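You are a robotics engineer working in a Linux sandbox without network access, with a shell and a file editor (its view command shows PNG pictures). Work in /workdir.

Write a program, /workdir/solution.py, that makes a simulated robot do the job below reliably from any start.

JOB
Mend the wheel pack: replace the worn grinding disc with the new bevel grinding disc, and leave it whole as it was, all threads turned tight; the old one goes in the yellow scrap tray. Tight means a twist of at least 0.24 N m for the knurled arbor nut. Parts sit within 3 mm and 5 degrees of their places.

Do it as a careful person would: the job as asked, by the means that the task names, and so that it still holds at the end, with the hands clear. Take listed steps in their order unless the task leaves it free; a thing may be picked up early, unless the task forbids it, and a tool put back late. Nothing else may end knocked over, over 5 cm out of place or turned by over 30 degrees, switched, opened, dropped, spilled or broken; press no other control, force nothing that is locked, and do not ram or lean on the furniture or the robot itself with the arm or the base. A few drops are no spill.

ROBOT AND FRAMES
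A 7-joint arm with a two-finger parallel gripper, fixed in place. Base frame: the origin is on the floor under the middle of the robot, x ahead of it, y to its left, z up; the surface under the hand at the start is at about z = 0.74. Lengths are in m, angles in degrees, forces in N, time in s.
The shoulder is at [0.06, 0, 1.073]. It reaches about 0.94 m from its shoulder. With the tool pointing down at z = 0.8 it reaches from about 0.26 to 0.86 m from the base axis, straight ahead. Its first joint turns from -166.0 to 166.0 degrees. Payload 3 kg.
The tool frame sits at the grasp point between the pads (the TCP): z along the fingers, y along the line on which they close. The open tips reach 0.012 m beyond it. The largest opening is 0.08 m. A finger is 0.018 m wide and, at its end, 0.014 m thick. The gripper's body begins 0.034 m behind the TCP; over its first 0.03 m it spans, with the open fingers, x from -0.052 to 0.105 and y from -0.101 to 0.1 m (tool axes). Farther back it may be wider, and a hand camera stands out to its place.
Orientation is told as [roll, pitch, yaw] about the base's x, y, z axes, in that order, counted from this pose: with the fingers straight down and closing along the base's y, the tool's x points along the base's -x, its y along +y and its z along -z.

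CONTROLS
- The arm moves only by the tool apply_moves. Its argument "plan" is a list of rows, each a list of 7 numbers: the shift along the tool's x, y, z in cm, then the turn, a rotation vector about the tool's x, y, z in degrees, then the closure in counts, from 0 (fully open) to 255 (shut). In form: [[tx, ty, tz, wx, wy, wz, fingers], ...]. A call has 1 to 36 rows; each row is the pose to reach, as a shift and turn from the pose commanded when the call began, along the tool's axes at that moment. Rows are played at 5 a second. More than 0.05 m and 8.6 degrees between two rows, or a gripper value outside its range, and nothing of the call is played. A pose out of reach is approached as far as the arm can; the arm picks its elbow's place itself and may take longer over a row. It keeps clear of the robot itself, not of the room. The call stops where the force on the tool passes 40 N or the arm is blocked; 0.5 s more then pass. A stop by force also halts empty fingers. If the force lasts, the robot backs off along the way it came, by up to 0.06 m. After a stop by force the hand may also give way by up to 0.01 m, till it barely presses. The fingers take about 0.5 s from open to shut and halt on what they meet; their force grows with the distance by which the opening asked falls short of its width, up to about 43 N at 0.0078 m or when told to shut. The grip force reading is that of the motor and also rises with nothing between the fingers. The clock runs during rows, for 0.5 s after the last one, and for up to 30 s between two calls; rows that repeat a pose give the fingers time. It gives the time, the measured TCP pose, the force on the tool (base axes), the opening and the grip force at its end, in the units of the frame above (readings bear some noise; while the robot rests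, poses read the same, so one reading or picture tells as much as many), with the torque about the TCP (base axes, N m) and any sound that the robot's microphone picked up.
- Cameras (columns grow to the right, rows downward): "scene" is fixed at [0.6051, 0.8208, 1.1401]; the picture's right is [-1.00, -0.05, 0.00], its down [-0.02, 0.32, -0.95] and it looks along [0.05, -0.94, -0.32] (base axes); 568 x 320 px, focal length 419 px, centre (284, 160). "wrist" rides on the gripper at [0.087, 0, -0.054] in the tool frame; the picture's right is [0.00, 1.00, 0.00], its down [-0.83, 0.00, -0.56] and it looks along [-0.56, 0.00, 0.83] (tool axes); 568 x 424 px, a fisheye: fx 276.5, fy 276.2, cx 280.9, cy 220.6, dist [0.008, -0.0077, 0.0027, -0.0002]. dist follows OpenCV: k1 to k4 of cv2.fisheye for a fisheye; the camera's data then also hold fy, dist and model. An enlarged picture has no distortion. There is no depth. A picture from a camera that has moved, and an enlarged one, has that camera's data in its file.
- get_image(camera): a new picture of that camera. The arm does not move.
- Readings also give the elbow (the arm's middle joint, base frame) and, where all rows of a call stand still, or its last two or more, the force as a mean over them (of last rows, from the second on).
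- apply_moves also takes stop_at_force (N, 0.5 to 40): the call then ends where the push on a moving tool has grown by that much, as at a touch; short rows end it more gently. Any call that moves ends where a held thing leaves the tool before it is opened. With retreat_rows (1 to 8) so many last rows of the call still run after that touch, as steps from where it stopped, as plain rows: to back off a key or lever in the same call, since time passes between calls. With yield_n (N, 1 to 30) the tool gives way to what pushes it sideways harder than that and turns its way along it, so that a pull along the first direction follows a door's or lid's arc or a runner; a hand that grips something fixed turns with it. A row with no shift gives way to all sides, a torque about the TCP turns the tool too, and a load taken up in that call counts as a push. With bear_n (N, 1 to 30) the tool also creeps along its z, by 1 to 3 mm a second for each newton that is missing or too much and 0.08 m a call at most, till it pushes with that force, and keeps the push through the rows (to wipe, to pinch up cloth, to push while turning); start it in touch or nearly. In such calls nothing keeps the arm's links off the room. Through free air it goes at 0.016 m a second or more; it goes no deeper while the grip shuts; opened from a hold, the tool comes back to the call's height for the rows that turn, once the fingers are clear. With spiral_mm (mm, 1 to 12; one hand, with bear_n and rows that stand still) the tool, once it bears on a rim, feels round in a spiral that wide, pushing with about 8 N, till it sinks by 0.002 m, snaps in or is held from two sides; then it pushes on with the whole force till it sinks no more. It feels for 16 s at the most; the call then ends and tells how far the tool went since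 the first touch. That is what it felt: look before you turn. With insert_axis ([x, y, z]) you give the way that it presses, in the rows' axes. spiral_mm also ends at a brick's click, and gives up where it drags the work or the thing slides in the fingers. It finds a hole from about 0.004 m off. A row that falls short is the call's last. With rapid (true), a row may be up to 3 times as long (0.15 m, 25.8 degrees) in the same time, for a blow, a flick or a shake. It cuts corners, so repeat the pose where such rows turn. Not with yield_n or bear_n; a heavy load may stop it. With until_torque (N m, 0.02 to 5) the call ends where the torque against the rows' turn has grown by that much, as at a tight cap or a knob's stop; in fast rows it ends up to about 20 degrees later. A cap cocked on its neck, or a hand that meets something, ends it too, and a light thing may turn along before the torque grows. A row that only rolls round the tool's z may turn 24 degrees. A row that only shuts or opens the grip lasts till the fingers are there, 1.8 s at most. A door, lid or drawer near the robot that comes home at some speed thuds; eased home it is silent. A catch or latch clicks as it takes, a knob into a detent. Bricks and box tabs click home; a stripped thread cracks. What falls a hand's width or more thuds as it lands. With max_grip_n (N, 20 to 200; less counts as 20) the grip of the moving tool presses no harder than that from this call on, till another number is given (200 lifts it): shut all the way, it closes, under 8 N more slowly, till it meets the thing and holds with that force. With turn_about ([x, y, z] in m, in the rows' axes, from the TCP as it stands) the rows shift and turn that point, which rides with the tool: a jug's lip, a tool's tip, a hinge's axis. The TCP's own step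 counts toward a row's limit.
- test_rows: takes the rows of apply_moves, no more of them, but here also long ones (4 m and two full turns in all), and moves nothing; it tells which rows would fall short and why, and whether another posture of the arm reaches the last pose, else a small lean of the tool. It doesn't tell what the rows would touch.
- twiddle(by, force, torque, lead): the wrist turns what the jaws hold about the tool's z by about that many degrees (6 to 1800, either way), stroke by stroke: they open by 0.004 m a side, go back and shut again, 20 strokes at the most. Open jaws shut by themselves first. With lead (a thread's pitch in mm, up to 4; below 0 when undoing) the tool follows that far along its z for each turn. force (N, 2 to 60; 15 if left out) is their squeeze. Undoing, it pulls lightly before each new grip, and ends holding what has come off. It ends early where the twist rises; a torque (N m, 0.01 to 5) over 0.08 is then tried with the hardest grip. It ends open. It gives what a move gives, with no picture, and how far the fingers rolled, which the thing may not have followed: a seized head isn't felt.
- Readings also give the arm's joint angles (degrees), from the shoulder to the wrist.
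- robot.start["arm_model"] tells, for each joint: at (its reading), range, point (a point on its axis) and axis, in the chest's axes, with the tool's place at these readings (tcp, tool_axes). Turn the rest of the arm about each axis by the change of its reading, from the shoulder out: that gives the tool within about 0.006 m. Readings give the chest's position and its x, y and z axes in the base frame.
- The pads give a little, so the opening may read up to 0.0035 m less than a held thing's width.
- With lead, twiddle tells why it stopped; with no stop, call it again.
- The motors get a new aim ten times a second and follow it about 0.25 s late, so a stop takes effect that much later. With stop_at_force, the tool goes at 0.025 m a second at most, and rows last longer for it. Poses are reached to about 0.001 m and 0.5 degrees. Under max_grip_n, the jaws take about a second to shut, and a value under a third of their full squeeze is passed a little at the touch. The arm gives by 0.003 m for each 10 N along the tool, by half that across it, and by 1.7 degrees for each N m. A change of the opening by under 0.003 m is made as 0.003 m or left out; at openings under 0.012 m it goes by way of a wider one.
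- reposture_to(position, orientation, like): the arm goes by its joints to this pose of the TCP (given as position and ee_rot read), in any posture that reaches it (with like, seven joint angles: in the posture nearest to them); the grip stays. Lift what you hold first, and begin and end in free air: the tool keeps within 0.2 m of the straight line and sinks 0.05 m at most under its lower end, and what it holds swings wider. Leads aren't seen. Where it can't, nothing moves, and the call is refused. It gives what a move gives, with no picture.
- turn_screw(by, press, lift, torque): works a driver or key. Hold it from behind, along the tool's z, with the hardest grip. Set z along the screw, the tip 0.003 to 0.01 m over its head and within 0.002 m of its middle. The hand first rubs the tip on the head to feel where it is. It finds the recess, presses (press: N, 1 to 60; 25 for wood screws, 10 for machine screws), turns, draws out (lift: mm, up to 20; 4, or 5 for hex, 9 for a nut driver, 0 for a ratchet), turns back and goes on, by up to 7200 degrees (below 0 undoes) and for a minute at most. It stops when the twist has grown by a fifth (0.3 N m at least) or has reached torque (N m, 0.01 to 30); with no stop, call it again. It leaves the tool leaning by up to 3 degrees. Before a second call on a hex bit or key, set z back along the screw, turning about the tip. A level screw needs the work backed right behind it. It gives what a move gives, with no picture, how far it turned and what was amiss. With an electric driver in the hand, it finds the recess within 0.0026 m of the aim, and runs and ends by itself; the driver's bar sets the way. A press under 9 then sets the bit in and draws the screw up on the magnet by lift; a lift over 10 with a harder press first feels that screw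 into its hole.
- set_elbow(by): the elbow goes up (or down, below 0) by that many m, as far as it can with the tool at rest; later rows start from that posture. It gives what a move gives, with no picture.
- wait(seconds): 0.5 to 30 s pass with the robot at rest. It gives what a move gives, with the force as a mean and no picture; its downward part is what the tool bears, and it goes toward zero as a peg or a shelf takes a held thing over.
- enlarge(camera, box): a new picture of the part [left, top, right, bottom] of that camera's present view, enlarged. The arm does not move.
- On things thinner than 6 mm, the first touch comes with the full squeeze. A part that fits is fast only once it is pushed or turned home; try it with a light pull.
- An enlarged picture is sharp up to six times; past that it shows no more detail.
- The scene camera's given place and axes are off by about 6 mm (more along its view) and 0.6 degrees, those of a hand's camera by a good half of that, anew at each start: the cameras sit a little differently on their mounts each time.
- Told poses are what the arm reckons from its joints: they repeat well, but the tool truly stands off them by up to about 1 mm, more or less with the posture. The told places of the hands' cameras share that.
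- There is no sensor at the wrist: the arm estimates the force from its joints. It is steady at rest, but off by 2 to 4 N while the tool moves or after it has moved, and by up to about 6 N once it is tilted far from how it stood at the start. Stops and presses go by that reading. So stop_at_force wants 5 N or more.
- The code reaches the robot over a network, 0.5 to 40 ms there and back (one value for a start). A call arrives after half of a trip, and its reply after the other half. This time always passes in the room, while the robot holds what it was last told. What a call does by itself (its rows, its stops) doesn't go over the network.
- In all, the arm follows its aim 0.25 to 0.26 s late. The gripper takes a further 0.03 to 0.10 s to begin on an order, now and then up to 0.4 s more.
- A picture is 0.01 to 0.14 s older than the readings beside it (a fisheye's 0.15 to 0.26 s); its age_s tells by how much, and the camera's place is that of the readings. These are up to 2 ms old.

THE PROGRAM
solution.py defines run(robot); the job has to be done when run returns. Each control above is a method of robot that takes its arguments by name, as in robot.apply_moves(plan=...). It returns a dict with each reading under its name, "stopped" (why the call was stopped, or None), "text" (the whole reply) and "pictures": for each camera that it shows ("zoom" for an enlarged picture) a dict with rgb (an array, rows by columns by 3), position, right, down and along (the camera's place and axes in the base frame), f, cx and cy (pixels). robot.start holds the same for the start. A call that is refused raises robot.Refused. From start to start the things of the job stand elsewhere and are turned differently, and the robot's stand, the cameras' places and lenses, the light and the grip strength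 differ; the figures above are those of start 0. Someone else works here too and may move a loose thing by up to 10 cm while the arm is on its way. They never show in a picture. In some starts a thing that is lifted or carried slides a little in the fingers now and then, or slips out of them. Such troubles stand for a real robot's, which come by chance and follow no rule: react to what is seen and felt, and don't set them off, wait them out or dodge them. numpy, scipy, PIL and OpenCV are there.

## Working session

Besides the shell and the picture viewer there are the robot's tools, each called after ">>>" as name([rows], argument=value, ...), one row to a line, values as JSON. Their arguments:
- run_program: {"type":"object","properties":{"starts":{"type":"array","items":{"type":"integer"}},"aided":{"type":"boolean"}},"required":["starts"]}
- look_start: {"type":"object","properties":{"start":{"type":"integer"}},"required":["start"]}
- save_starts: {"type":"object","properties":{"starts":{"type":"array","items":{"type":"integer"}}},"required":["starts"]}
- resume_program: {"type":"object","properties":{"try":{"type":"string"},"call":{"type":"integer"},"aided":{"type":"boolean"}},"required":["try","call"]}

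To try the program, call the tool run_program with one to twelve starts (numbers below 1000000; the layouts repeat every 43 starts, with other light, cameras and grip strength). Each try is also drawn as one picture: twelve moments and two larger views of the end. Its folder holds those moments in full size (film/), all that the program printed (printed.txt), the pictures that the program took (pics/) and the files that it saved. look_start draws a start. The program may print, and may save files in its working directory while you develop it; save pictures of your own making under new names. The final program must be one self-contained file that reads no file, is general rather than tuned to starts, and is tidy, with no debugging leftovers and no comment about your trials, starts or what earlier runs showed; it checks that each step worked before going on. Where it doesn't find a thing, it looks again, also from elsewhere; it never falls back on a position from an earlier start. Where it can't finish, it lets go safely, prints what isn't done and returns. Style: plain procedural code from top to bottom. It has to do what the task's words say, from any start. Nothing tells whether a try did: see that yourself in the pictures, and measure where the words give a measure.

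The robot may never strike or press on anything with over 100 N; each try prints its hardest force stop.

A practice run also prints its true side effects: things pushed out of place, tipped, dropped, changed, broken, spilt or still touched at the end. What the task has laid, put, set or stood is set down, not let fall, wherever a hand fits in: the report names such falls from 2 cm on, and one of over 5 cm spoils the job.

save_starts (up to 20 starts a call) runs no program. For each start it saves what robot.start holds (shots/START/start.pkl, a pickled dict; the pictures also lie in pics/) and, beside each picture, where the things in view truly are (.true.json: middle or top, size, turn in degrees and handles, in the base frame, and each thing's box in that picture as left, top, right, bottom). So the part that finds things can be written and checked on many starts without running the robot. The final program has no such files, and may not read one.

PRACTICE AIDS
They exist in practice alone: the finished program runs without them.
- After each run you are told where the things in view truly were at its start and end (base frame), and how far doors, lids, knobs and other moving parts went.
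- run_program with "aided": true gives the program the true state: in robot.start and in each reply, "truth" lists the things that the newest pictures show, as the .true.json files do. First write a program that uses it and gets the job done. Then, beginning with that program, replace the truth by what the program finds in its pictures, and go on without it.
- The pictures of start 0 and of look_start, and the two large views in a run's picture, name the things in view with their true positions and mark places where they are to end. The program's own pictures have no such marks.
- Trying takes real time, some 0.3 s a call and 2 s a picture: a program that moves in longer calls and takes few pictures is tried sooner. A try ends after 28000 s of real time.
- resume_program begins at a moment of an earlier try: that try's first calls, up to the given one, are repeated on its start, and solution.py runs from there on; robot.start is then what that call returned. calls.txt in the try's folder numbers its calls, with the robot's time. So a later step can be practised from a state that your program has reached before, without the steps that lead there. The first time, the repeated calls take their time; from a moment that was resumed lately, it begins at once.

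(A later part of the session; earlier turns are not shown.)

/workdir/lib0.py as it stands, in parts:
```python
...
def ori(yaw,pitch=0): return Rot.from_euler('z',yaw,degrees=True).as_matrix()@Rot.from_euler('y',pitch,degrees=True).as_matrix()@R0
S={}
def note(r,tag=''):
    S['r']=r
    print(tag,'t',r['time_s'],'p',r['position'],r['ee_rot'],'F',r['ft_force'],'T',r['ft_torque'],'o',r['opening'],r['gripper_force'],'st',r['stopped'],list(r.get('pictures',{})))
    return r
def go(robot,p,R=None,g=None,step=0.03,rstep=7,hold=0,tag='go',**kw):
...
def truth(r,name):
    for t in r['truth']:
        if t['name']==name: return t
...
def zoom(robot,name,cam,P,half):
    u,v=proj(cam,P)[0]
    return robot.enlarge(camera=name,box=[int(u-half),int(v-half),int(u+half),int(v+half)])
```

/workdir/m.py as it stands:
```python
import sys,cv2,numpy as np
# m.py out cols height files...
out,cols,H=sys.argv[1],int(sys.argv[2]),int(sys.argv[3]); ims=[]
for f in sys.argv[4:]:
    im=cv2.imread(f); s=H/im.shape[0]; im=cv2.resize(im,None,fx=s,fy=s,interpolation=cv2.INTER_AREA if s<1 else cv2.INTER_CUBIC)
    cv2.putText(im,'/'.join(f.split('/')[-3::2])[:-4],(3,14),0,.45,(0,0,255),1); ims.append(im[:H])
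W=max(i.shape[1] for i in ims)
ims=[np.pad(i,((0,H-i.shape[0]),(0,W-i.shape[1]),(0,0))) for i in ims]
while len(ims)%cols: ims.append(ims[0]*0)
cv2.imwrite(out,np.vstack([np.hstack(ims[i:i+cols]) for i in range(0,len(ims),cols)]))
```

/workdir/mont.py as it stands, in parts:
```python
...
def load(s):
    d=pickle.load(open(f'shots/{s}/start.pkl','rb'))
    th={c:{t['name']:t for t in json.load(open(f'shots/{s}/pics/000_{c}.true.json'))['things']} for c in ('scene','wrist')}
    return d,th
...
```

View /workdir/v/a.png

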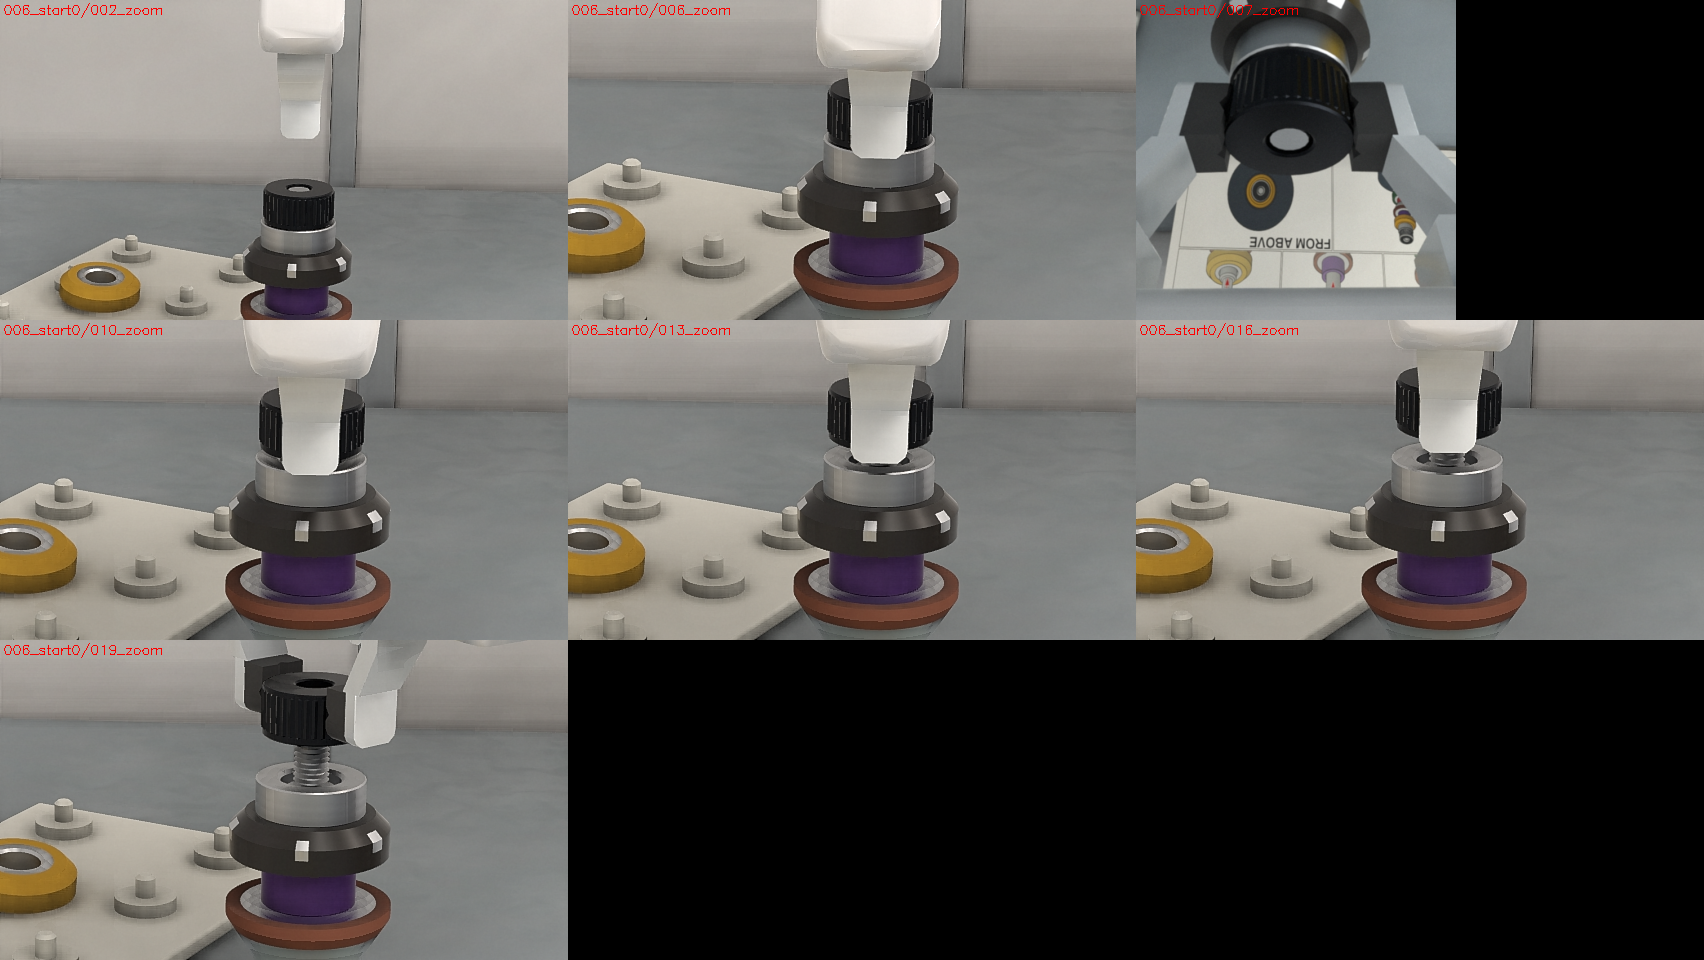

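```bash
cd /workdir; python3 -c "
from mont import *
for s in range(43):
    d,th=load(s); m=d['arm_model']; t={**th['scene'],**th['wrist']}
    sh=np.array(m['point'][0])
    f=lambda p:'%.3f/%4.0f'%(np.hypot(p[0]-sh[0],p[1]-sh[1]),np.degrees(np.arctan2(p[1]-sh[1],p[0]-sh[0])))
    A=np.array(t['grinding arbor']['centre']);D=np.array(t['bevel grinding disc']['centre']);T=np.array(t['yellow scrap tray']['top'])
    print(s,sh,'arbor',f(A),'disc',f(D),'tray',f(T),'dA %.3f'%np.hypot(*(A-D)[:2]),'tA %.3f'%np.hypot(*(A-T)[:2]),'tD %.3f'%np.hypot(*(D-T)[:2]),d['joint angles'], 'bevel grinding disc' in th['wrist'], 'knurled arbor nut' in th['wrist'])
"
```

```text
0 [0.06 0.   0.  ] arbor 0.559/   1 disc 0.738/ -20 tray 0.586/  19 dA 0.294 tA 0.181 tD 0.464 [-13.8, -26.4, -0.8, 138.4, -0.4, 68.0, -14.4] True True
1 [0.06 0.   0.  ] arbor 0.771/  51 disc 0.635/  36 tray 0.746/  67 dA 0.237 tA 0.210 tD 0.393 [65.5, -34.1, 27.7, 143.8, 16.4, 68.1, 82.7] True True
2 [0.06 0.   0.  ] arbor 0.749/  55 disc 0.525/  48 tray 0.522/  66 dA 0.235 tA 0.257 tD 0.163 [61.0, -4.1, 2.0, 119.3, 0.2, 64.8, 62.9] True True
3 [0.06 0.   0.  ] arbor 0.605/  49 disc 0.707/  26 tray 0.754/  63 dA 0.285 tA 0.217 tD 0.464 [34.8, -9.3, 0.0, 117.0, 0.0, 72.4, 34.9] True True
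4 [0.06 0.   0.  ] arbor 0.677/  56 disc 0.639/  38 tray 0.770/  74 dA 0.211 tA 0.249 tD 0.459 [75.4, -1.5, 0.7, 122.1, 0.0, 59.4, 76.1] True True
5 [0.06 0.   0.  ] arbor 0.751/  63 disc 0.591/  55 tray 0.779/  77 dA 0.190 tA 0.180 tD 0.322 [56.8, -18.7, 32.2, 126.2, 10.4, 70.1, 83.8] True True
6 [0.06 0.   0.  ] arbor 0.717/  48 disc 0.747/  31 tray 0.889/  60 dA 0.218 tA 0.247 tD 0.441 [8.7, -31.1, 1.1, 142.6, 0.6, 68.5, 9.4] True True
7 [0.06 0.   0.  ] arbor 0.686/  51 disc 0.557/  43 tray 0.618/  67 dA 0.156 tA 0.188 tD 0.247 [73.0, -18.5, -5.8, 124.6, -2.0, 73.9, 67.9] True True
8 [0.06 0.   0.  ] arbor 0.717/  47 disc 0.737/  32 tray 0.689/  64 dA 0.194 tA 0.207 tD 0.396 [71.5, -2.7, 0.9, 119.9, 0.0, 62.8, 72.4] True True
9 [0.06 0.   0.  ] arbor 0.737/  46 disc 0.743/  27 tray 0.820/  59 dA 0.236 tA 0.198 tD 0.432 [40.7, -6.5, 0.8, 128.4, 0.2, 58.1, 41.3] True True
10 [0.06 0.   0.  ] arbor 0.549/  43 disc 0.578/  23 tray 0.757/  60 dA 0.195 tA 0.284 tD 0.456 [74.5, -22.8, 9.5, 142.0, 4.2, 60.6, 81.1] True True
11 [0.06 0.   0.  ] arbor 0.628/  55 disc 0.685/  36 tray 0.747/  70 dA 0.226 tA 0.214 tD 0.424 [50.0, -20.8, 44.9, 131.0, 16.0, 64.8, 86.1] True True
12 [0.06 0.   0.  ] arbor 0.778/  47 disc 0.783/  32 tray 0.753/  67 dA 0.208 tA 0.259 tD 0.460 [55.6, -24.6, 32.4, 128.2, 13.5, 73.4, 81.6] True True
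13 [0.06 0.   0.  ] arbor 0.712/  51 disc 0.795/  36 tray 0.869/  62 dA 0.219 tA 0.214 tD 0.383 [35.0, -17.3, 1.2, 134.7, 0.4, 62.5, 36.0] True True
14 [0.06 0.   0.  ] arbor 0.498/   9 disc 0.700/ -12 tray 0.767/  22 dA 0.293 tA 0.301 tD 0.428 [51.8, -20.2, 1.2, 128.6, 0.4, 71.6, 52.7] True True
15 [0.06 0.   0.  ] arbor 0.484/  62 disc 0.657/  49 tray 0.662/  76 dA 0.213 tA 0.223 tD 0.301 [80.8, 0.1, 0.3, 119.6, 0.0, 60.3, 81.1] True True
16 [0.06 0.   0.  ] arbor 0.632/  57 disc 0.709/  47 tray 0.684/  82 dA 0.134 tA 0.294 tD 0.418 [70.3, -28.2, 13.8, 134.8, 6.8, 72.9, 80.5] True True
17 [0.06 0.   0.  ] arbor 0.796/  58 disc 0.628/  46 tray 0.668/  68 dA 0.225 tA 0.181 tD 0.253 [10.7, -47.6, 33.6, 138.7, 24.2, 84.1, 32.2] True True
18 [0.06 0.   0.  ] arbor 0.691/  67 disc 0.707/  52 tray 0.748/  86 dA 0.181 tA 0.244 tD 0.425 [78.7, -26.5, 0.7, 145.3, 0.4, 61.3, 79.2] True True
19 [0.06 0.   0.  ] arbor 0.596/  40 disc 0.742/  31 tray 0.677/  62 dA 0.176 tA 0.254 tD 0.377 [75.9, -18.4, 1.2, 139.2, 0.5, 59.1, 76.8] True True
20 [0.06 0.   0.  ] arbor 0.710/  55 disc 0.605/  41 tray 0.714/  69 dA 0.192 tA 0.173 tD 0.337 [18.4, -23.6, 1.0, 134.1, 0.5, 69.4, 19.2] True True
21 [0.06 0.   0.  ] arbor 0.749/  55 disc 0.572/  48 tray 0.748/  70 dA 0.197 tA 0.195 tD 0.312 [43.3, -17.1, 1.3, 128.8, 0.4, 68.3, 44.3] True True
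22 [0.06 0.   0.  ] arbor 0.778/  43 disc 0.728/  30 tray 0.751/  60 dA 0.177 tA 0.224 tD 0.379 [-3.4, -25.7, -0.9, 146.0, -0.5, 59.7, -4.0] True True
23 [0.06 0.   0.  ] arbor 0.684/  58 disc 0.544/  51 tray 0.688/  74 dA 0.164 tA 0.188 tD 0.289 [73.3, -12.0, 9.3, 128.7, 2.1, 63.0, 81.6] True True
24 [0.06 0.   0.  ] arbor 0.762/  58 disc 0.493/  43 tray 0.640/  76 dA 0.311 tA 0.250 tD 0.348 [79.5, -6.3, 0.2, 117.8, 0.0, 68.5, 79.7] True True
25 [0.06 0.   0.  ] arbor 0.775/  59 disc 0.602/  44 tray 0.776/  74 dA 0.242 tA 0.202 tD 0.386 [75.1, -22.0, 29.2, 136.7, 11.8, 63.3, 97.1] True True
26 [0.06 0.   0.  ] arbor 0.707/  53 disc 0.669/  39 tray 0.742/  69 dA 0.170 tA 0.211 tD 0.376 [35.2, -20.9, 0.9, 137.3, 0.3, 63.6, 35.8] True True
27 [0.06 0.   0.  ] arbor 0.617/  55 disc 0.666/  36 tray 0.773/  71 dA 0.217 tA 0.247 tD 0.443 [38.9, -21.9, 1.0, 136.6, 0.4, 65.4, 39.5] True True
28 [0.06 0.   0.  ] arbor 0.664/  64 disc 0.834/  60 tray 0.765/  78 dA 0.180 tA 0.201 tD 0.265 [63.3, -33.0, 30.8, 132.0, 16.7, 77.7, 86.1] True True
29 [0.06 0.   0.  ] arbor 0.670/  63 disc 0.775/  46 tray 0.789/  78 dA 0.234 tA 0.230 tD 0.434 [28.2, -15.2, 1.5, 130.6, 0.4, 64.6, 29.4] True True
30 [0.06 0.   0.  ] arbor 0.657/  46 disc 0.856/  36 tray 0.692/  65 dA 0.235 tA 0.228 tD 0.416 [-0.2, -33.3, 0.0, 139.7, 0.0, 73.6, -0.2] True True
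31 [0.06 0.   0.  ] arbor 0.666/  44 disc 0.566/  16 tray 0.715/  61 dA 0.315 tA 0.214 tD 0.514 [66.5, -23.3, 19.1, 133.9, 8.0, 68.4, 81.2] True True
32 [0.06 0.   0.  ] arbor 0.712/  32 disc 0.716/  22 tray 0.631/  46 dA 0.127 tA 0.184 tD 0.296 [51.7, -10.9, 0.6, 132.4, 0.1, 58.6, 52.3] True True
33 [0.06 0.   0.  ] arbor 0.736/  52 disc 0.661/  34 tray 0.786/  72 dA 0.228 tA 0.269 tD 0.483 [43.8, -20.4, 0.2, 134.0, 0.1, 66.4, 43.9] True True
34 [0.06 0.   0.  ] arbor 0.727/  47 disc 0.672/  30 tray 0.837/  62 dA 0.214 tA 0.236 tD 0.450 [23.2, -36.5, 2.6, 141.5, 1.6, 75.0, 24.9] True True
35 [0.06 0.   0.  ] arbor 0.711/  48 disc 0.656/  59 tray 0.712/  74 dA 0.146 tA 0.317 tD 0.181 [77.9, -15.5, 0.5, 127.3, 0.2, 68.2, 78.4] True True
36 [0.06 0.   0.  ] arbor 0.797/  53 disc 0.800/  28 tray 0.791/  69 dA 0.346 tA 0.224 tD 0.560 [32.8, -7.1, 0.1, 127.2, 0.0, 59.9, 32.8] True True
37 [0.06 0.   0.  ] arbor 0.696/  48 disc 0.680/  34 tray 0.742/  64 dA 0.168 tA 0.209 tD 0.375 [26.3, -35.7, -3.0, 150.0, -1.9, 65.7, 24.7] True True
38 [0.06 0.   0.  ] arbor 0.630/  54 disc 0.610/  40 tray 0.792/  70 dA 0.157 tA 0.255 tD 0.408 [74.6, -27.2, 7.5, 134.6, 3.6, 72.5, 80.2] True True
39 [0.06 0.   0.  ] arbor 0.694/  46 disc 0.694/  31 tray 0.731/  64 dA 0.184 tA 0.225 tD 0.409 [74.3, -19.0, -15.0, 132.8, -5.3, 65.6, 62.3] True True
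40 [0.06 0.   0.  ] arbor 0.732/  50 disc 0.728/  35 tray 0.854/  61 dA 0.182 tA 0.202 tD 0.377 [65.1, -5.2, 1.0, 111.9, 0.1, 73.3, 66.0] True True
41 [0.06 0.   0.  ] arbor 0.775/  47 disc 0.751/  23 tray 0.890/  64 dA 0.323 tA 0.268 tD 0.590 [31.5, -18.7, 0.6, 137.2, 0.2, 61.6, 32.0] True True
42 [0.06 0.   0.  ] arbor 0.756/  52 disc 0.632/  52 tray 0.753/  70 dA 0.124 tA 0.234 tD 0.248 [14.2, -35.8, 0.3, 151.2, 0.2, 64.7, 14.4] True True
```

```bash
cd /workdir; cat lib0.py > solution.py; cat >> solution.py <<'E'
def show(r,*names):
    print([ (t['name'],t['centre'],t['yaw'],t['tilt']) for t in r.get('truth',[]) if t['name'] in names])
def run(robot):
    r=note(robot.start); S['g']=255
    A=np.array([.619,.014,.9]); P1=np.array([.50,-.05,.74]); P2=np.array([.50,-.13,.74])
    sc=robot.get_image(camera='scene')['pictures']['scene']
    r=go(robot,[A[0],A[1],.945],hold=1)
    r=go(robot,[A[0],A[1],.945],ori(90),hold=1)
    r=go(robot,[A[0],A[1],.945],ori(0),hold=1)
    zoom(robot,'scene',sc,A,27)
    robot.enlarge(camera='wrist',box=[180,200,380,400])
    r=go(robot,[P1[0],P1[1],.945],ori(0),hold=1)
    r=go(robot,[P1[0],P1[1],.765],ori(0),hold=1)
    r=go(robot,[P1[0],P1[1],.75],ori(0),step=.002,stop_at_force=6)
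    r=go(robot,r['position'],g=80,hold=2)
    r=go(robot,[P1[0],P1[1],.81],ori(0),hold=1)
    w=robot.get_image(camera='wrist')['pictures']['wrist']; zoom(robot,'wrist',w,P1,60)
    r=go(robot,[P1[0],P1[1],.95],ori(0),hold=1)
    r=go(robot,[A[0],A[1],.945],ori(0),hold=1)
    w=robot.get_image(camera='wrist')['pictures']['wrist']; zoom(robot,'wrist',w,A-[0,0,.01],70)
    r=go(robot,[A[0],A[1],.8895],ori(0),hold=1)
    r=go(robot,r['position'],g=255,hold=2)
    robot.enlarge(camera='wrist',box=[180,200,380,400])
    r=go(robot,[A[0],A[1],.945],ori(0),step=.005,hold=1)
    zoom(robot,'scene',sc,A,27)
    robot.enlarge(camera='wrist',box=[180,200,380,400])
    r=go(robot,[P2[0],P2[1],.945],ori(0),hold=1)
    r=go(robot,[P2[0],P2[1],.765],ori(0),hold=1)
    r=go(robot,[P2[0],P2[1],.748],ori(0),step=.002,stop_at_force=6)
    r=go(robot,r['position'],g=0,hold=2)
    r=go(robot,[P2[0],P2[1],.81],ori(0),hold=1)
    w=robot.get_image(camera='wrist')['pictures']['wrist']; zoom(robot,'wrist',w,P2,60)
    r=go(robot,[P2[0],P2[1],.95],ori(0),hold=1)
    r=go(robot,[A[0],A[1],.945],ori(0),hold=1)
    w=robot.get_image(camera='wrist')['pictures']['wrist']; zoom(robot,'wrist',w,A-[0,0,.01],70)
    r=go(robot,[A[0],A[1],.873],ori(0),hold=1)
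    r=go(robot,r['position'],g=255,hold=2)
    robot.enlarge(camera='wrist',box=[160,180,400,420])
    r=go(robot,[A[0],A[1],.945],ori(0),step=.005,hold=1)
    z=zoom(robot,'scene',sc,A,27)
    robot.enlarge(camera='wrist',box=[160,180,400,420])
    show(z,'knurled arbor nut','clamp flange','worn grinding disc','purple spacer')
E
```

```text
(no output)
```

>>> resume_program(try="006_start0", call=14, aided=true)

```text
start 0: the program ran to its end; ended at 242 s after 40 calls; force stops 0; side effects: pack worn is still touched; picture: runs/007_start0/film.png
truly, at the start (base frame, m): grinding arbor middle [0.619, 0.014, 0.822], turned -79.0 degrees; blue spacer middle [0.619, 0.014, 0.792], turned -79.0 degrees; flat grinding disc middle [0.619, 0.014, 0.804], turned -79.0 degrees; red spacer middle [0.619, 0.014, 0.817], turned -79.0 degrees; conical grinding disc middle [0.619, 0.014, 0.834], turned -79.0 degrees; purple spacer middle [0.619, 0.014, 0.853], turned -79.0 degrees; bevel grinding disc middle [0.755, -0.247, 0.759], turned 98.0 degrees; clamp flange middle [0.619, 0.014, 0.882], turned -79.0 degrees; knurled arbor nut middle [0.619, 0.014, 0.896], turned -79.0 degrees; worn grinding disc middle [0.619, 0.014, 0.869], turned -79.0 degrees; yellow scrap tray top [0.613, 0.195, 0.744], turned -117.0 degrees
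truly, at the end (base frame, m): grinding arbor middle [0.619, 0.014, 0.822], turned -79.0 degrees; blue spacer middle [0.619, 0.014, 0.792], turned -79.0 degrees; flat grinding disc middle [0.619, 0.014, 0.804], turned -79.0 degrees; red spacer middle [0.619, 0.014, 0.817], turned -79.0 degrees; conical grinding disc middle [0.619, 0.014, 0.834], turned -79.0 degrees; purple spacer middle [0.619, 0.014, 0.853], turned -79.0 degrees; bevel grinding disc middle [0.755, -0.247, 0.759], turned 98.0 degrees; clamp flange middle [0.501, -0.131, 0.746], turned -78.0 degrees; knurled arbor nut middle [0.5, -0.05, 0.748], turned -75.0 degrees; worn grinding disc middle [0.619, 0.013, 0.941], turned -79.0 degrees; yellow scrap tray top [0.613, 0.195, 0.744], turned -117.0 degrees; scrap tray middle [0.613, 0.195, 0.754], turned -117.0 degrees; blue sealing cap middle [0.847, -0.025, 0.758], turned -100.0 degrees; peg board middle [0.737, -0.248, 0.752], turned -115.0 degrees; leaflet middle [1.001, 0.099, 0.873], turned -95.0 degrees
the commanded pose now lies on the row's line, as far along as the tool got []
go t 212.1 p [0.5002, -0.05, 0.7554] [-0.2, 0.0, 0.1] F [0.2, -0.1, -0.2] T [-0.07, -0.12, -0.06] o 0.0547 0.1 st None []
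go t 213.2 p [0.4998, -0.0502, 0.8096] [0.3, -0.2, 0.1] F [-0.5, 1.8, -2.1] T [-0.36, -0.12, -0.03] o 0.0547 0.0 st None []
go t 215.0 p [0.5004, -0.0496, 0.9509] [-0.3, 0.3, -0.2] F [-0.8, 1.2, -1.7] T [-0.14, -0.15, -0.04] o 0.0547 0.2 st None []
go t 216.7 p [0.6192, 0.014, 0.9453] [0.1, -0.2, 0.1] F [0.5, 0.4, -0.4] T [-0.14, 0.03, -0.1] o 0.0547 0.1 st None []
go t 217.8 p [0.6186, 0.0134, 0.8887] [0.1, -0.1, 0.1] F [0.9, 0.6, 0.1] T [-0.21, 0.1, -0.06] o 0.0547 0.1 st None []
go t 219.1 p [0.6184, 0.014, 0.889] [0.1, -0.1, 0.1] F [0.1, 0.0, -0.6] T [-0.2, 0.03, -0.08] o 0.0355 42.9 st None []
go t 222.2 p [0.6192, 0.014, 0.945] [0.1, -0.1, 0.1] F [1.4, 0.7, -2.7] T [-0.18, 0.06, -0.06] o 0.0355 42.7 st None []
go t 224.3 p [0.5, -0.1301, 0.9462] [0.1, 0.3, -0.3] F [0.4, 2.0, -2.2] T [-0.3, 0.02, -0.05] o 0.0355 43.1 st None []
go t 226.7 p [0.4995, -0.13, 0.7655] [-0.3, 0.0, 0.2] F [0.2, 0.7, -1.4] T [-0.19, -0.05, -0.02] o 0.0355 42.5 st None []
go t 228.8 p [0.5002, -0.1303, 0.753] [0.0, 0.0, -0.2] F [-1.5, 1.0, -0.6] T [-0.19, -0.2, -0.16] o 0.0355 42.7 st stopped in row 8: the force on the tool changed by as much as was asked; the commanded pose now lies on the row's line, as far along as the tool got []
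go t 230.3 p [0.5003, -0.1303, 0.753] [0.0, 0.0, -0.2] F [-0.9, 1.1, -1.0] T [-0.2, -0.17, -0.15] o 0.08 0.1 st None []
go t 231.4 p [0.5002, -0.1299, 0.8095] [0.0, 0.0, -0.1] F [-1.4, 1.1, -1.3] T [-0.16, -0.18, -0.08] o 0.08 0.2 st None []
go t 233.2 p [0.4998, -0.13, 0.9508] [0.0, -0.1, 0.4] F [-0.7, -0.5, -1.9] T [-0.01, -0.16, -0.04] o 0.08 0.0 st None []
go t 235.3 p [0.6194, 0.0136, 0.9448] [-0.1, 0.2, -0.5] F [-0.4, -1.1, -3.3] T [0.07, -0.11, -0.01] o 0.08 0.0 st None []
go t 236.6 p [0.619, 0.0144, 0.8726] [-0.2, 0.0, 0.0] F [-0.2, 1.3, -1.4] T [-0.16, -0.04, -0.08] o 0.08 0.1 st None []
go t 237.9 p [0.619, 0.014, 0.8726] [0.1, 0.0, 0.1] F [-0.6, 1.6, -1.4] T [-0.16, -0.07, -0.04] o 0.0525 42.3 st None []
go t 241.7 p [0.6191, 0.0136, 0.9445] [0.2, 0.0, 0.1] F [-0.1, 1.9, -3.6] T [-0.29, -0.06, -0.11] o 0.0525 42.3 st None []
[('purple spacer', [0.619, 0.014, 0.853], -79.0, 0), ('clamp flange', [0.501, -0.131, 0.746], -78.0, 0), ('knurled arbor nut', [0.5, -0.05, 0.748], -75.0, 0), ('worn grinding disc', [0.619, 0.013, 0.941], -79.0, 1)]
```

```bash
cd /workdir; cut -c1-200 runs/007_start0/printed.txt | head -8; python3 m.py v/a.png 4 360 runs/007_start0/pics/*zoom*.png
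```

```text
 t 196.5 p [0.6189, 0.0145, 0.9185] [-0.1, 0.6, -138.5] F [1.9, 0.0, -3.6] T [-0.24, 0.05, -0.11] o 0.0326 25.7 st None ['zoom']
go t 197.4 p [0.6188, 0.0133, 0.9452] [-0.2, 0.6, -138.6] F [1.1, 0.2, -3.7] T [0.01, 0.04, -0.05] o 0.0326 42.6 st None []
go t 201.9 p [0.6191, 0.0138, 0.9456] [-0.2, 0.0, 90.3] F [-1.2, 0.3, -3.4] T [-0.14, -0.28, -0.02] o 0.0326 42.5 st None []
go t 205.2 p [0.619, 0.0144, 0.9448] [0.1, 0.3, 0.0] F [0.6, 2.0, -3.4] T [-0.23, 0.02, 0.04] o 0.0326 42.4 st None []
go t 207.0 p [0.4997, -0.0496, 0.9446] [0.1, -0.1, -0.4] F [1.0, 0.9, -1.6] T [-0.22, 0.04, -0.11] o 0.0326 42.6 st None []
go t 208.9 p [0.4999, -0.0509, 0.7644] [-0.3, 0.0, 0.2] F [-0.4, -0.3, -2.0] T [-0.07, -0.16, -0.04] o 0.0326 42.5 st None []
go t 210.8 p [0.5002, -0.05, 0.7554] [-0.2, -0.1, 0.1] F [-0.1, -0.1, 0.3] T [-0.03, -0.13, -0.07] o 0.0326 42.8 st stopped in row 7: the force on the tool changed by as much as was asked; the command
go t 212.1 p [0.5002, -0.05, 0.7554] [-0.2, 0.0, 0.1] F [0.2, -0.1, -0.2] T [-0.07, -0.12, -0.06] o 0.0547 0.1 st None []
```

View /workdir/v/a.png

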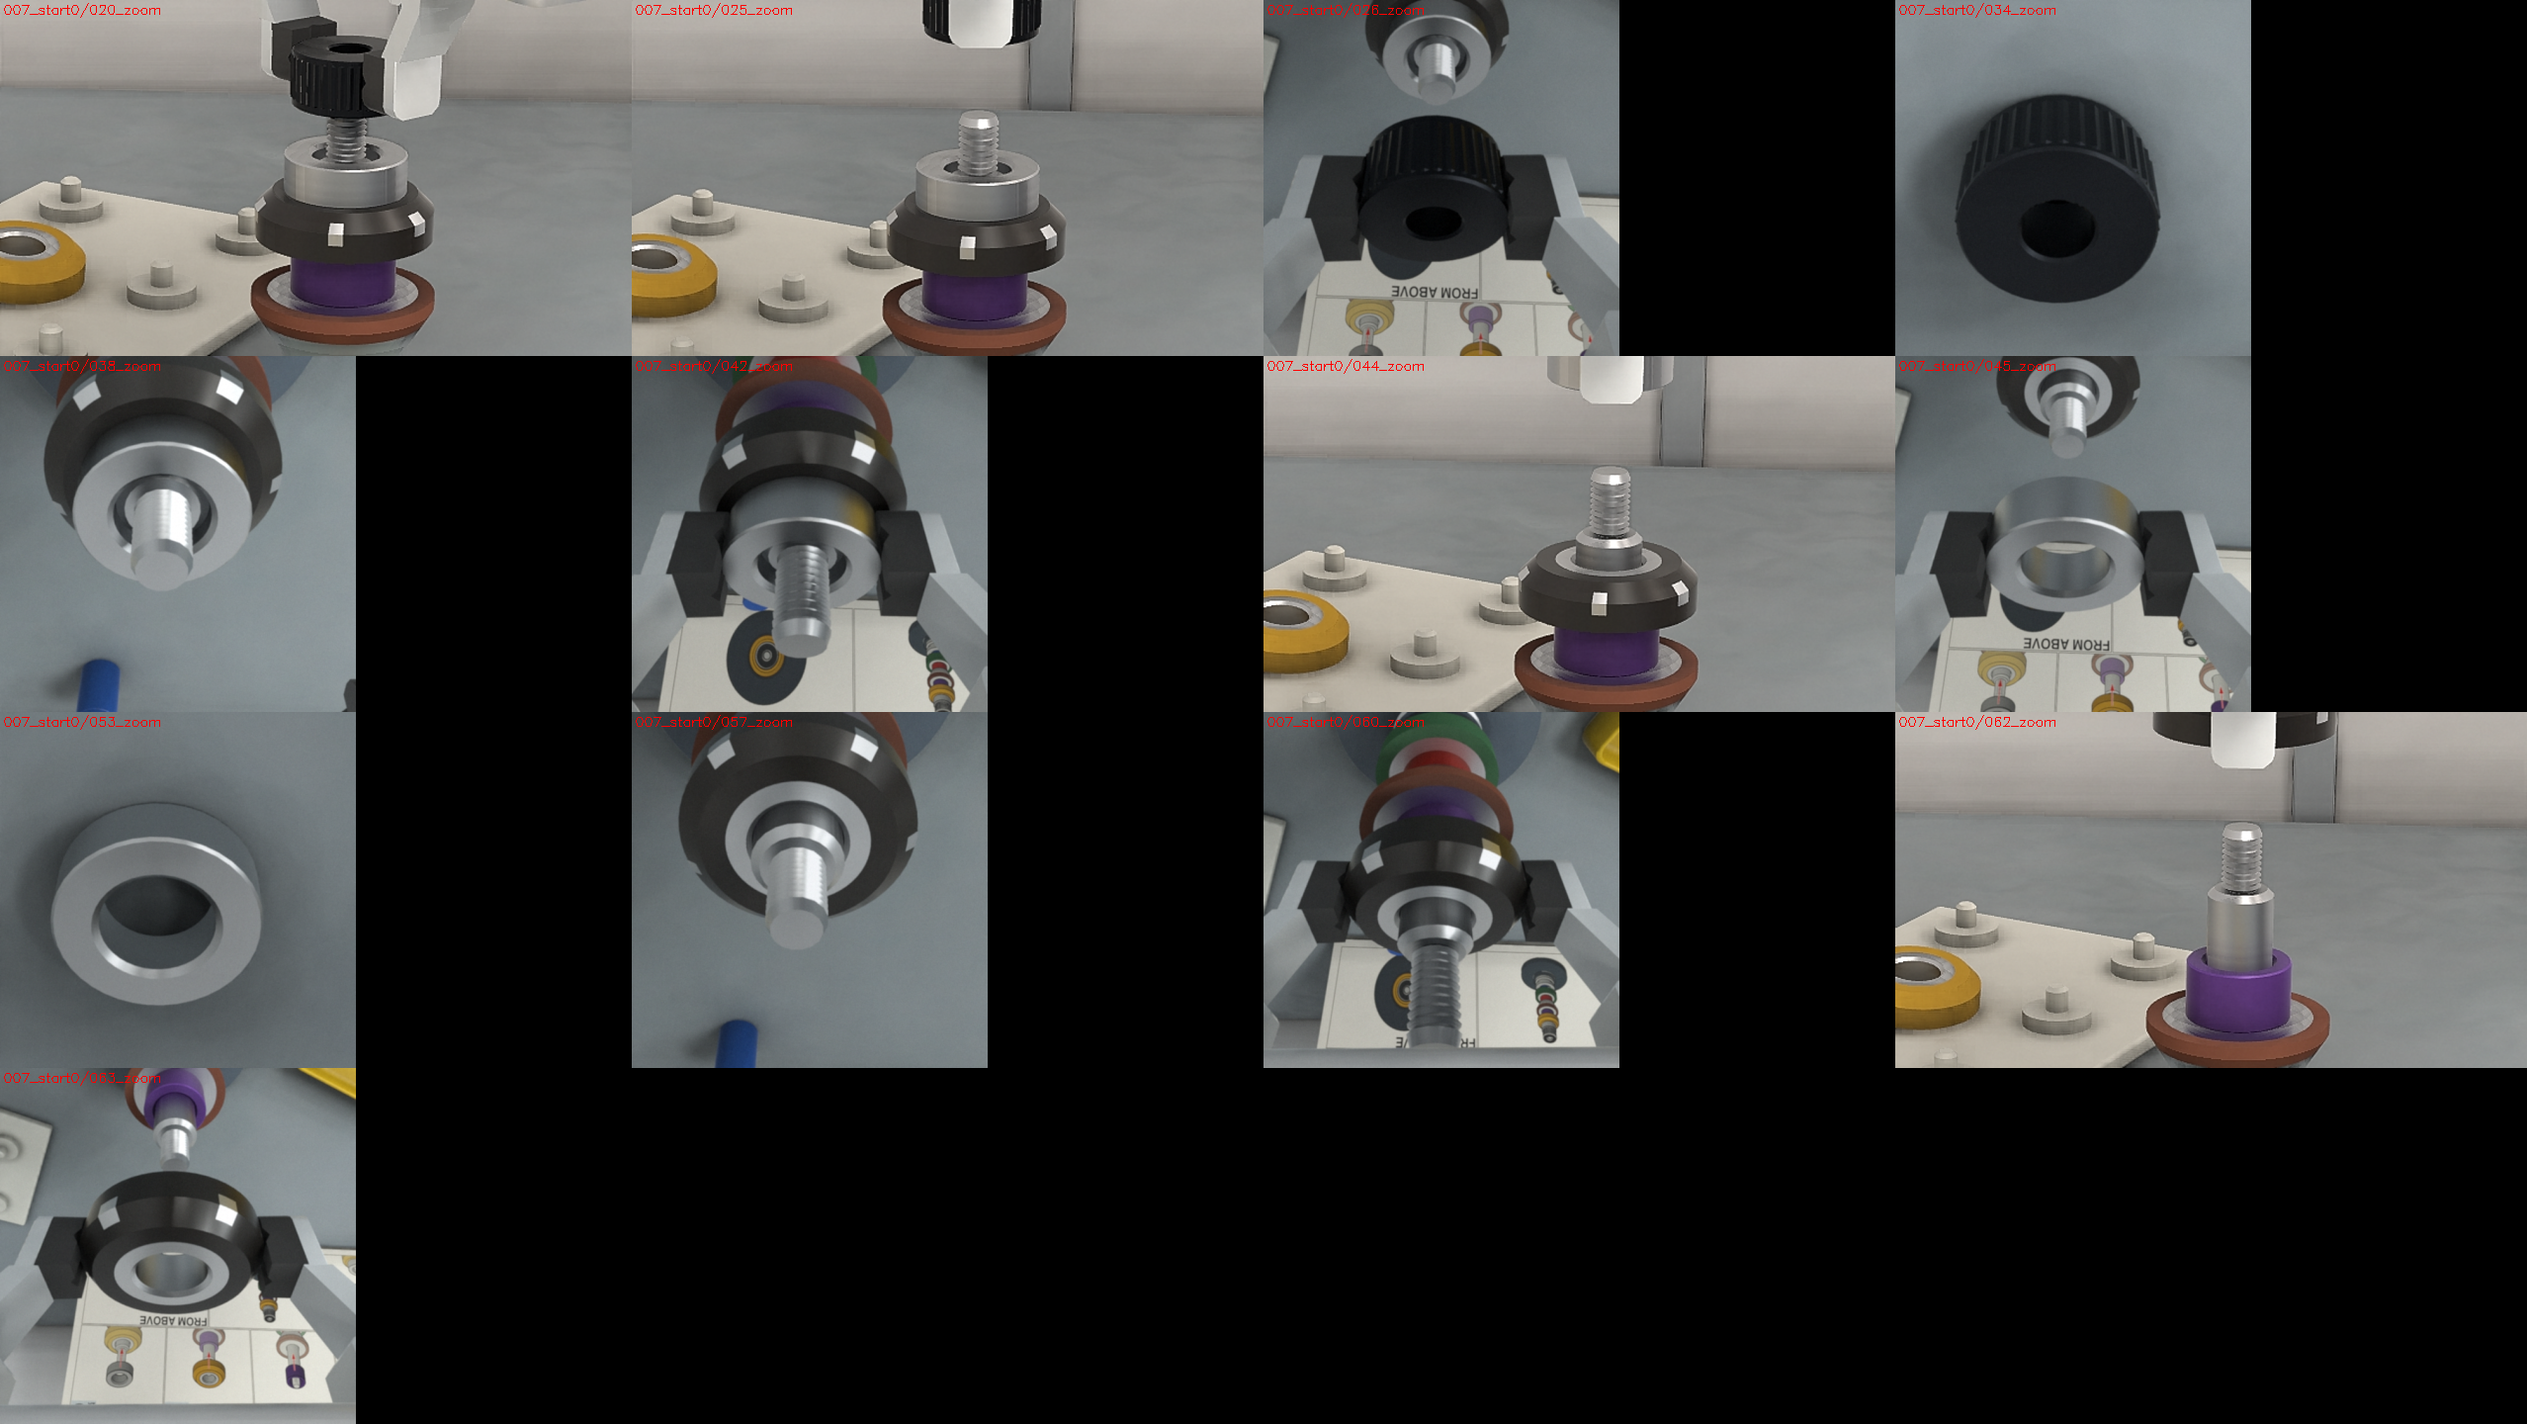

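```bash
cd /workdir; cat lib0.py > solution.py; cat >> solution.py <<'E'
def show(r,*names):
    print([ (t['name'],t['centre'],t['yaw'],t['tilt']) for t in r.get('truth',[]) if t['name'] in names])
def fine(robot,p,R,**k):
    go(robot,p,R,hold=1,**k); return go(robot,p,R,hold=1,tag='fine')
def run(robot):
    r=note(robot.start); S['g']=255
    A=np.array([.619,.014,.9]); P1=np.array([.50,-.05,.74]); P2=np.array([.501,-.131,.74]); T=np.array([.613,.195,.744]); D=np.array([.755,-.247,.759]); P3=np.array([.5,-.22,.74])
    sc=robot.get_image(camera='scene')['pictures']['scene']
    at=lambda P,z:[P[0],P[1],z]
    go(robot,at(T,.945),ori(-27)); go(robot,at(T,.77),ori(-27)); r=go(robot,at(T,.75),step=.002,stop_at_force=6)
    go(robot,r['position'],g=40,hold=2); go(robot,at(T,.96)); go(robot,at(D,.96),ori(60)); go(robot,at(D,.80),ori(60),g=0)
    r=go(robot,at(D,.767),ori(60),step=.004,stop_at_force=6); go(robot,r['position'],g=255,hold=2); go(robot,at(D,.82))
    z=robot.enlarge(camera='wrist',box=[160,180,400,420]); show(z,'bevel grinding disc')
    go(robot,at(P3,.82),ori(0)); go(robot,at(P3,.77)); r=go(robot,at(P3,.75),step=.002,stop_at_force=6)
    go(robot,r['position'],g=0,hold=2); go(robot,at(P3,.80)); z=robot.enlarge(camera='wrist',box=[160,100,400,340]); show(z,'bevel grinding disc')
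    P3=np.array(truth(z,'bevel grinding disc')['centre'])
    for P,zg,zs,name,g in ((P3,.7535,.8755,'bevel grinding disc',0),(P2,.7535,.8895,'clamp flange',60)):
        go(robot,at(P,.8),ori(0),g=g);r=fine(robot,at(P,zg),ori(0)); go(robot,r['position'],g=255,hold=2); go(robot,at(P,.945))
        z=robot.enlarge(camera='wrist',box=[160,180,400,420]); show(z,name)
        go(robot,at(A,.945),ori(0)); fine(robot,at(A,.91),ori(0)); r=go(robot,at(A,zs-.004),step=.003,stop_at_force=8)
        z=zoom(robot,'scene',sc,A,27); show(z,name)
        go(robot,r['position'],g=g,hold=2); go(robot,at(A,.945)); z=robot.enlarge(camera='wrist',box=[160,100,400,340]); show(z,name)
        go(robot,at(P2,.945))
    name='knurled arbor nut'
    go(robot,at(P1,.8),ori(0),g=60);r=fine(robot,at(P1,.7545),ori(0)); go(robot,r['position'],g=255,hold=2); go(robot,at(P1,.945))
    go(robot,at(A,.945),ori(0)); fine(robot,at(A,.925),ori(0)); r=go(robot,at(A,.905),step=.001,stop_at_force=6)
    z=zoom(robot,'scene',sc,A,27); show(z,name)
    for i in range(6):
        r=note(robot.twiddle(by=720,force=20,lead=1.75,torque=0.35),'tw'); print([ (k,v) for k,v in r.items() if k not in ('text','truth','joint angles','elbow','chest axes','chest position')])
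        z=zoom(robot,'scene',sc,A,27); show(z,name,'grinding arbor','clamp flange')
        if r['stopped']: break
    print(r['text'])
    go(robot,at(A,.96),g=0)
E
```

```text
(no output)
```

>>> resume_program(try="007_start0", call=54, aided=true)

```text
start 0: the program ran to its end; ended at 513 s after 67 calls; force stops 0; side effects: none; picture: runs/008_start0/film.png
truly, at the start (base frame, m): grinding arbor middle [0.619, 0.014, 0.822], turned -79.0 degrees; blue spacer middle [0.619, 0.014, 0.792], turned -79.0 degrees; flat grinding disc middle [0.619, 0.014, 0.804], turned -79.0 degrees; red spacer middle [0.619, 0.014, 0.817], turned -79.0 degrees; conical grinding disc middle [0.619, 0.014, 0.834], turned -79.0 degrees; purple spacer middle [0.619, 0.014, 0.853], turned -79.0 degrees; bevel grinding disc middle [0.755, -0.247, 0.759], turned 98.0 degrees; clamp flange middle [0.619, 0.014, 0.882], turned -79.0 degrees; knurled arbor nut middle [0.619, 0.014, 0.896], turned -79.0 degrees; worn grinding disc middle [0.619, 0.014, 0.869], turned -79.0 degrees; yellow scrap tray top [0.613, 0.195, 0.744], turned -117.0 degrees
truly, at the end (base frame, m): grinding arbor middle [0.618, 0.014, 0.822], turned -81.0 degrees; blue spacer middle [0.618, 0.014, 0.792], turned -82.0 degrees; flat grinding disc middle [0.618, 0.014, 0.804], turned -83.0 degrees; red spacer middle [0.618, 0.014, 0.817], turned -83.0 degrees; conical grinding disc middle [0.619, 0.014, 0.834], turned -84.0 degrees; purple spacer middle [0.619, 0.014, 0.853], turned -84.0 degrees; bevel grinding disc middle [0.618, 0.014, 0.869], turned 28.0 degrees; clamp flange middle [0.619, 0.014, 0.882], turned -84.0 degrees; knurled arbor nut middle [0.618, 0.014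, 0.896], turned -99.0 degrees; worn grinding disc middle [0.613, 0.195, 0.751], turned -106.0 degrees; yellow scrap tray top [0.613, 0.195, 0.744], turned -117.0 degrees; scrap tray middle [0.613, 0.195, 0.754], turned -117.0 degrees; blue sealing cap middle [0.847, -0.025, 0.758], turned -100.0 degrees; peg board middle [0.736, -0.253, 0.752], turned -115.0 degrees; leaflet middle [1.001, 0.099, 0.873], turned -95.0 degrees
.0141, 0.9053] [0.2, 0.5, -0.7] F [0.2, 0.8, -1.1] T [-0.18, -0.09, -0.2] o 0.0506 0.1 st None []
[('stopped', None), ('time_s', 421.8), ('position', [0.6188, 0.0141, 0.9053]), ('ee_rot', [0.2, 0.5, -0.7]), ('ft_force', [0.2, 0.8, -1.1]), ('mean force', [0.23, 0.81, -1.1]), ('ft_torque', [-0.18, -0.09, -0.2]), ('opening', 0.0506), ('gripper_force', 0.1), ('fingers rolled', 720.0), ('strokes', 6), ('pictures', {})]
[('grinding arbor', [0.619, 0.014, 0.822], -79.0, 0), ('clamp flange', [0.619, 0.014, 0.882], -78.0, 0), ('knurled arbor nut', [0.619, 0.014, 0.9], -76.0, 0)]
tw t 475.3 p [0.619, 0.0141, 0.9019] [0.6, 1.1, -1.3] F [-0.4, 1.9, -1.4] T [-0.3, -0.16, -0.09] o 0.0509 0.1 st None []
[('stopped', None), ('time_s', 475.3), ('position', [0.619, 0.0141, 0.9019]), ('ee_rot', [0.6, 1.1, -1.3]), ('ft_force', [-0.4, 1.9, -1.4]), ('mean force', [-0.34, 1.88, -1.53]), ('ft_torque', [-0.3, -0.16, -0.09]), ('opening', 0.0509), ('gripper_force', 0.1), ('fingers rolled', 720.0), ('strokes', 6), ('pictures', {})]
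[('grinding arbor', [0.619, 0.014, 0.822], -79.0, 0), ('clamp flange', [0.619, 0.014, 0.882], -78.0, 0), ('knurled arbor nut', [0.619, 0.014, 0.896], -76.0, 0)]
tw t 512.3 p [0.6189, 0.0143, 0.9027] [0.6, -0.7, 63.0] F [-0.6, 0.2, -2.6] T [-0.05, -0.18, -0.03] o 0.0499 0.1 st the twist at the wrist rose to the torque asked for []
[('stopped', 'the twist at the wrist rose to the torque asked for'), ('time_s', 512.3), ('position', [0.6189, 0.0143, 0.9027]), ('ee_rot', [0.6, -0.7, 63.0]), ('ft_force', [-0.6, 0.2, -2.6]), ('mean force', [-0.66, 0.21, -2.52]), ('ft_torque', [-0.05, -0.18, -0.03]), ('opening', 0.0499), ('gripper_force', 0.1), ('fingers rolled', 174.0), ('strokes', 4), ('pictures', {})]
[('grinding arbor', [0.618, 0.014, 0.822], -81.0, 0), ('clamp flange', [0.619, 0.014, 0.882], -84.0, 0), ('knurled arbor nut', [0.618, 0.014, 0.896], -99.0, 0)]
time_s: 512.3
position: [0.6189, 0.0143, 0.9027]
ee_rot: [0.6, -0.7, 63.0]
ft_force: [-0.6, 0.2, -2.6]
mean force: [-0.66, 0.21, -2.52]
ft_torque: [-0.05, -0.18, -0.03]
opening: 0.0499
gripper_force: 0.1
joint angles: [-8.5, 15.9, 9.8, 125.0, -2.8, 39.6, -59.9]
elbow: [0.225, -0.0099, 1.355]
chest position: [0.0002, 0.0001, 1.0732]
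chest axes: [[1.0, 0.0, 0.0], [0.0, 1.0, 0.0], [0.0, 0.0, 1.0]]
fingers rolled: 174.0
strokes: 4
stopped: the twist at the wrist rose to the torque asked for
go t 513.2 p [0.6183, 0.0146, 0.9601] [0.6, -0.7, 63.0] F [1.0, -0.5, -2.9] T [0.02, -0.07, -0.15] o 0.08 0.1 st None []
```

```bash
cd /workdir; cut -c1-170 runs/008_start0/printed.txt | grep -v "^\[('stopped" | head -62 | grep -v "st None \[\]$" ; cat runs/008_start0/calls.txt | tail -16 | tr '\n' ';'; ls -la runs/008_start0/; python3 -c "
import cv2;print(cv2.imread('runs/008_start0/film.png').shape)"
```

```text
 t 241.7 p [0.6191, 0.0135, 0.9445] [0.2, 0.0, 0.1] F [-0.1, 2.0, -3.6] T [-0.3, -0.07, -0.11] o 0.0525 43.1 st None ['zoom']
go t 247.9 p [0.6126, 0.1952, 0.7564] [0.0, -0.1, -27.1] F [-0.6, 1.1, -1.3] T [-0.2, -0.12, 0.02] o 0.0525 43.3 st stopped in row 10: the force on the tool changed by as
[('bevel grinding disc', [0.754, -0.248, 0.812], 94.0, 8)]
go t 266.6 p [0.4999, -0.221, 0.7585] [0.0, 0.0, -0.1] F [0.3, 1.2, -0.9] T [-0.08, 0.0, -0.1] o 0.0525 43.0 st stopped in row 9: the force on the tool changed by as much
[('bevel grinding disc', [0.499, -0.22, 0.747], 34.0, 0)]
[('bevel grinding disc', [0.498, -0.22, 0.939], 34.0, 0)]
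go t 282.3 p [0.6195, 0.0143, 0.8753] [0.0, 0.0, 0.1] F [0.1, 0.6, 1.2] T [-0.09, 0.01, -0.14] o 0.0525 43.2 st stopped in row 13: the force on the tool changed by as muc
[('bevel grinding disc', [0.619, 0.014, 0.869], 34.0, 0)]
[('bevel grinding disc', [0.619, 0.014, 0.869], 34.0, 0)]
[('clamp flange', [0.501, -0.131, 0.937], -78.0, 0)]
go t 299.6 p [0.6193, 0.0145, 0.89] [0.0, 0.3, 0.0] F [-0.9, 0.6, 0.9] T [-0.18, -0.17, -0.05] o 0.0355 42.2 st stopped in row 9: the force on the tool changed by as much
[('clamp flange', [0.619, 0.014, 0.882], -78.0, 0)]
[('clamp flange', [0.619, 0.014, 0.882], -78.0, 0)]
go t 317.3 p [0.6188, 0.0141, 0.9131] [-0.2, 0.1, -0.1] F [-1.6, 1.4, -1.4] T [-0.23, -0.04, -0.04] o 0.0326 43.1 st stopped in row 14: the force on the tool changed by a
[('knurled arbor nut', [0.619, 0.014, 0.907], -75.0, 0)]
[('grinding arbor', [0.619, 0.014, 0.822], -79.0, 0), ('clamp flange', [0.619, 0.014, 0.882], -78.0, 0), ('knurled arbor nut', [0.619, 0.014, 0.903], -75.0, 0)]
[('grinding arbor', [0.619, 0.014, 0.822], -79.0, 0), ('clamp flange', [0.619, 0.014, 0.882], -78.0, 0), ('knurled arbor nut', [0.619, 0.014, 0.9], -76.0, 0)]
106 308.8 s apply_moves;107 310.7 s apply_moves;108 312.2 s apply_moves;109 313.1 s apply_moves;110 314.0 s apply_moves;111 317.3 s apply_moves;112 317.3 s enlarge;113 368.7 s twiddle;114 368.7 s enlarge;115 421.8 s twiddle;116 421.8 s enlarge;117 475.3 s twiddle;118 475.3 s enlarge;119 512.3 s twiddle;120 512.3 s enlarge;121 513.2 s apply_moves;total 1332
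drwxr-xr-x 4 agent agent    4096 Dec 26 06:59 .
drwxr-xr-x 7 agent agent    4096 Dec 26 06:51 ..
-rw-r--r-- 1 agent agent    2610 Jan  1  1970 calls.txt
drwxr-xr-x 2 agent agent    4096 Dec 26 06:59 film
-rw-r--r-- 1 agent agent 1321770 Jan  1  1970 film.png
drwxr-xr-x 2 agent agent    4096 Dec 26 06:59 pics
-rw-r--r-- 1 agent agent   10372 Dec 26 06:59 printed.txt
-rw-r--r-- 1 agent agent    4408 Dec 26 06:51 solution.py
(1000, 1280, 3)
```

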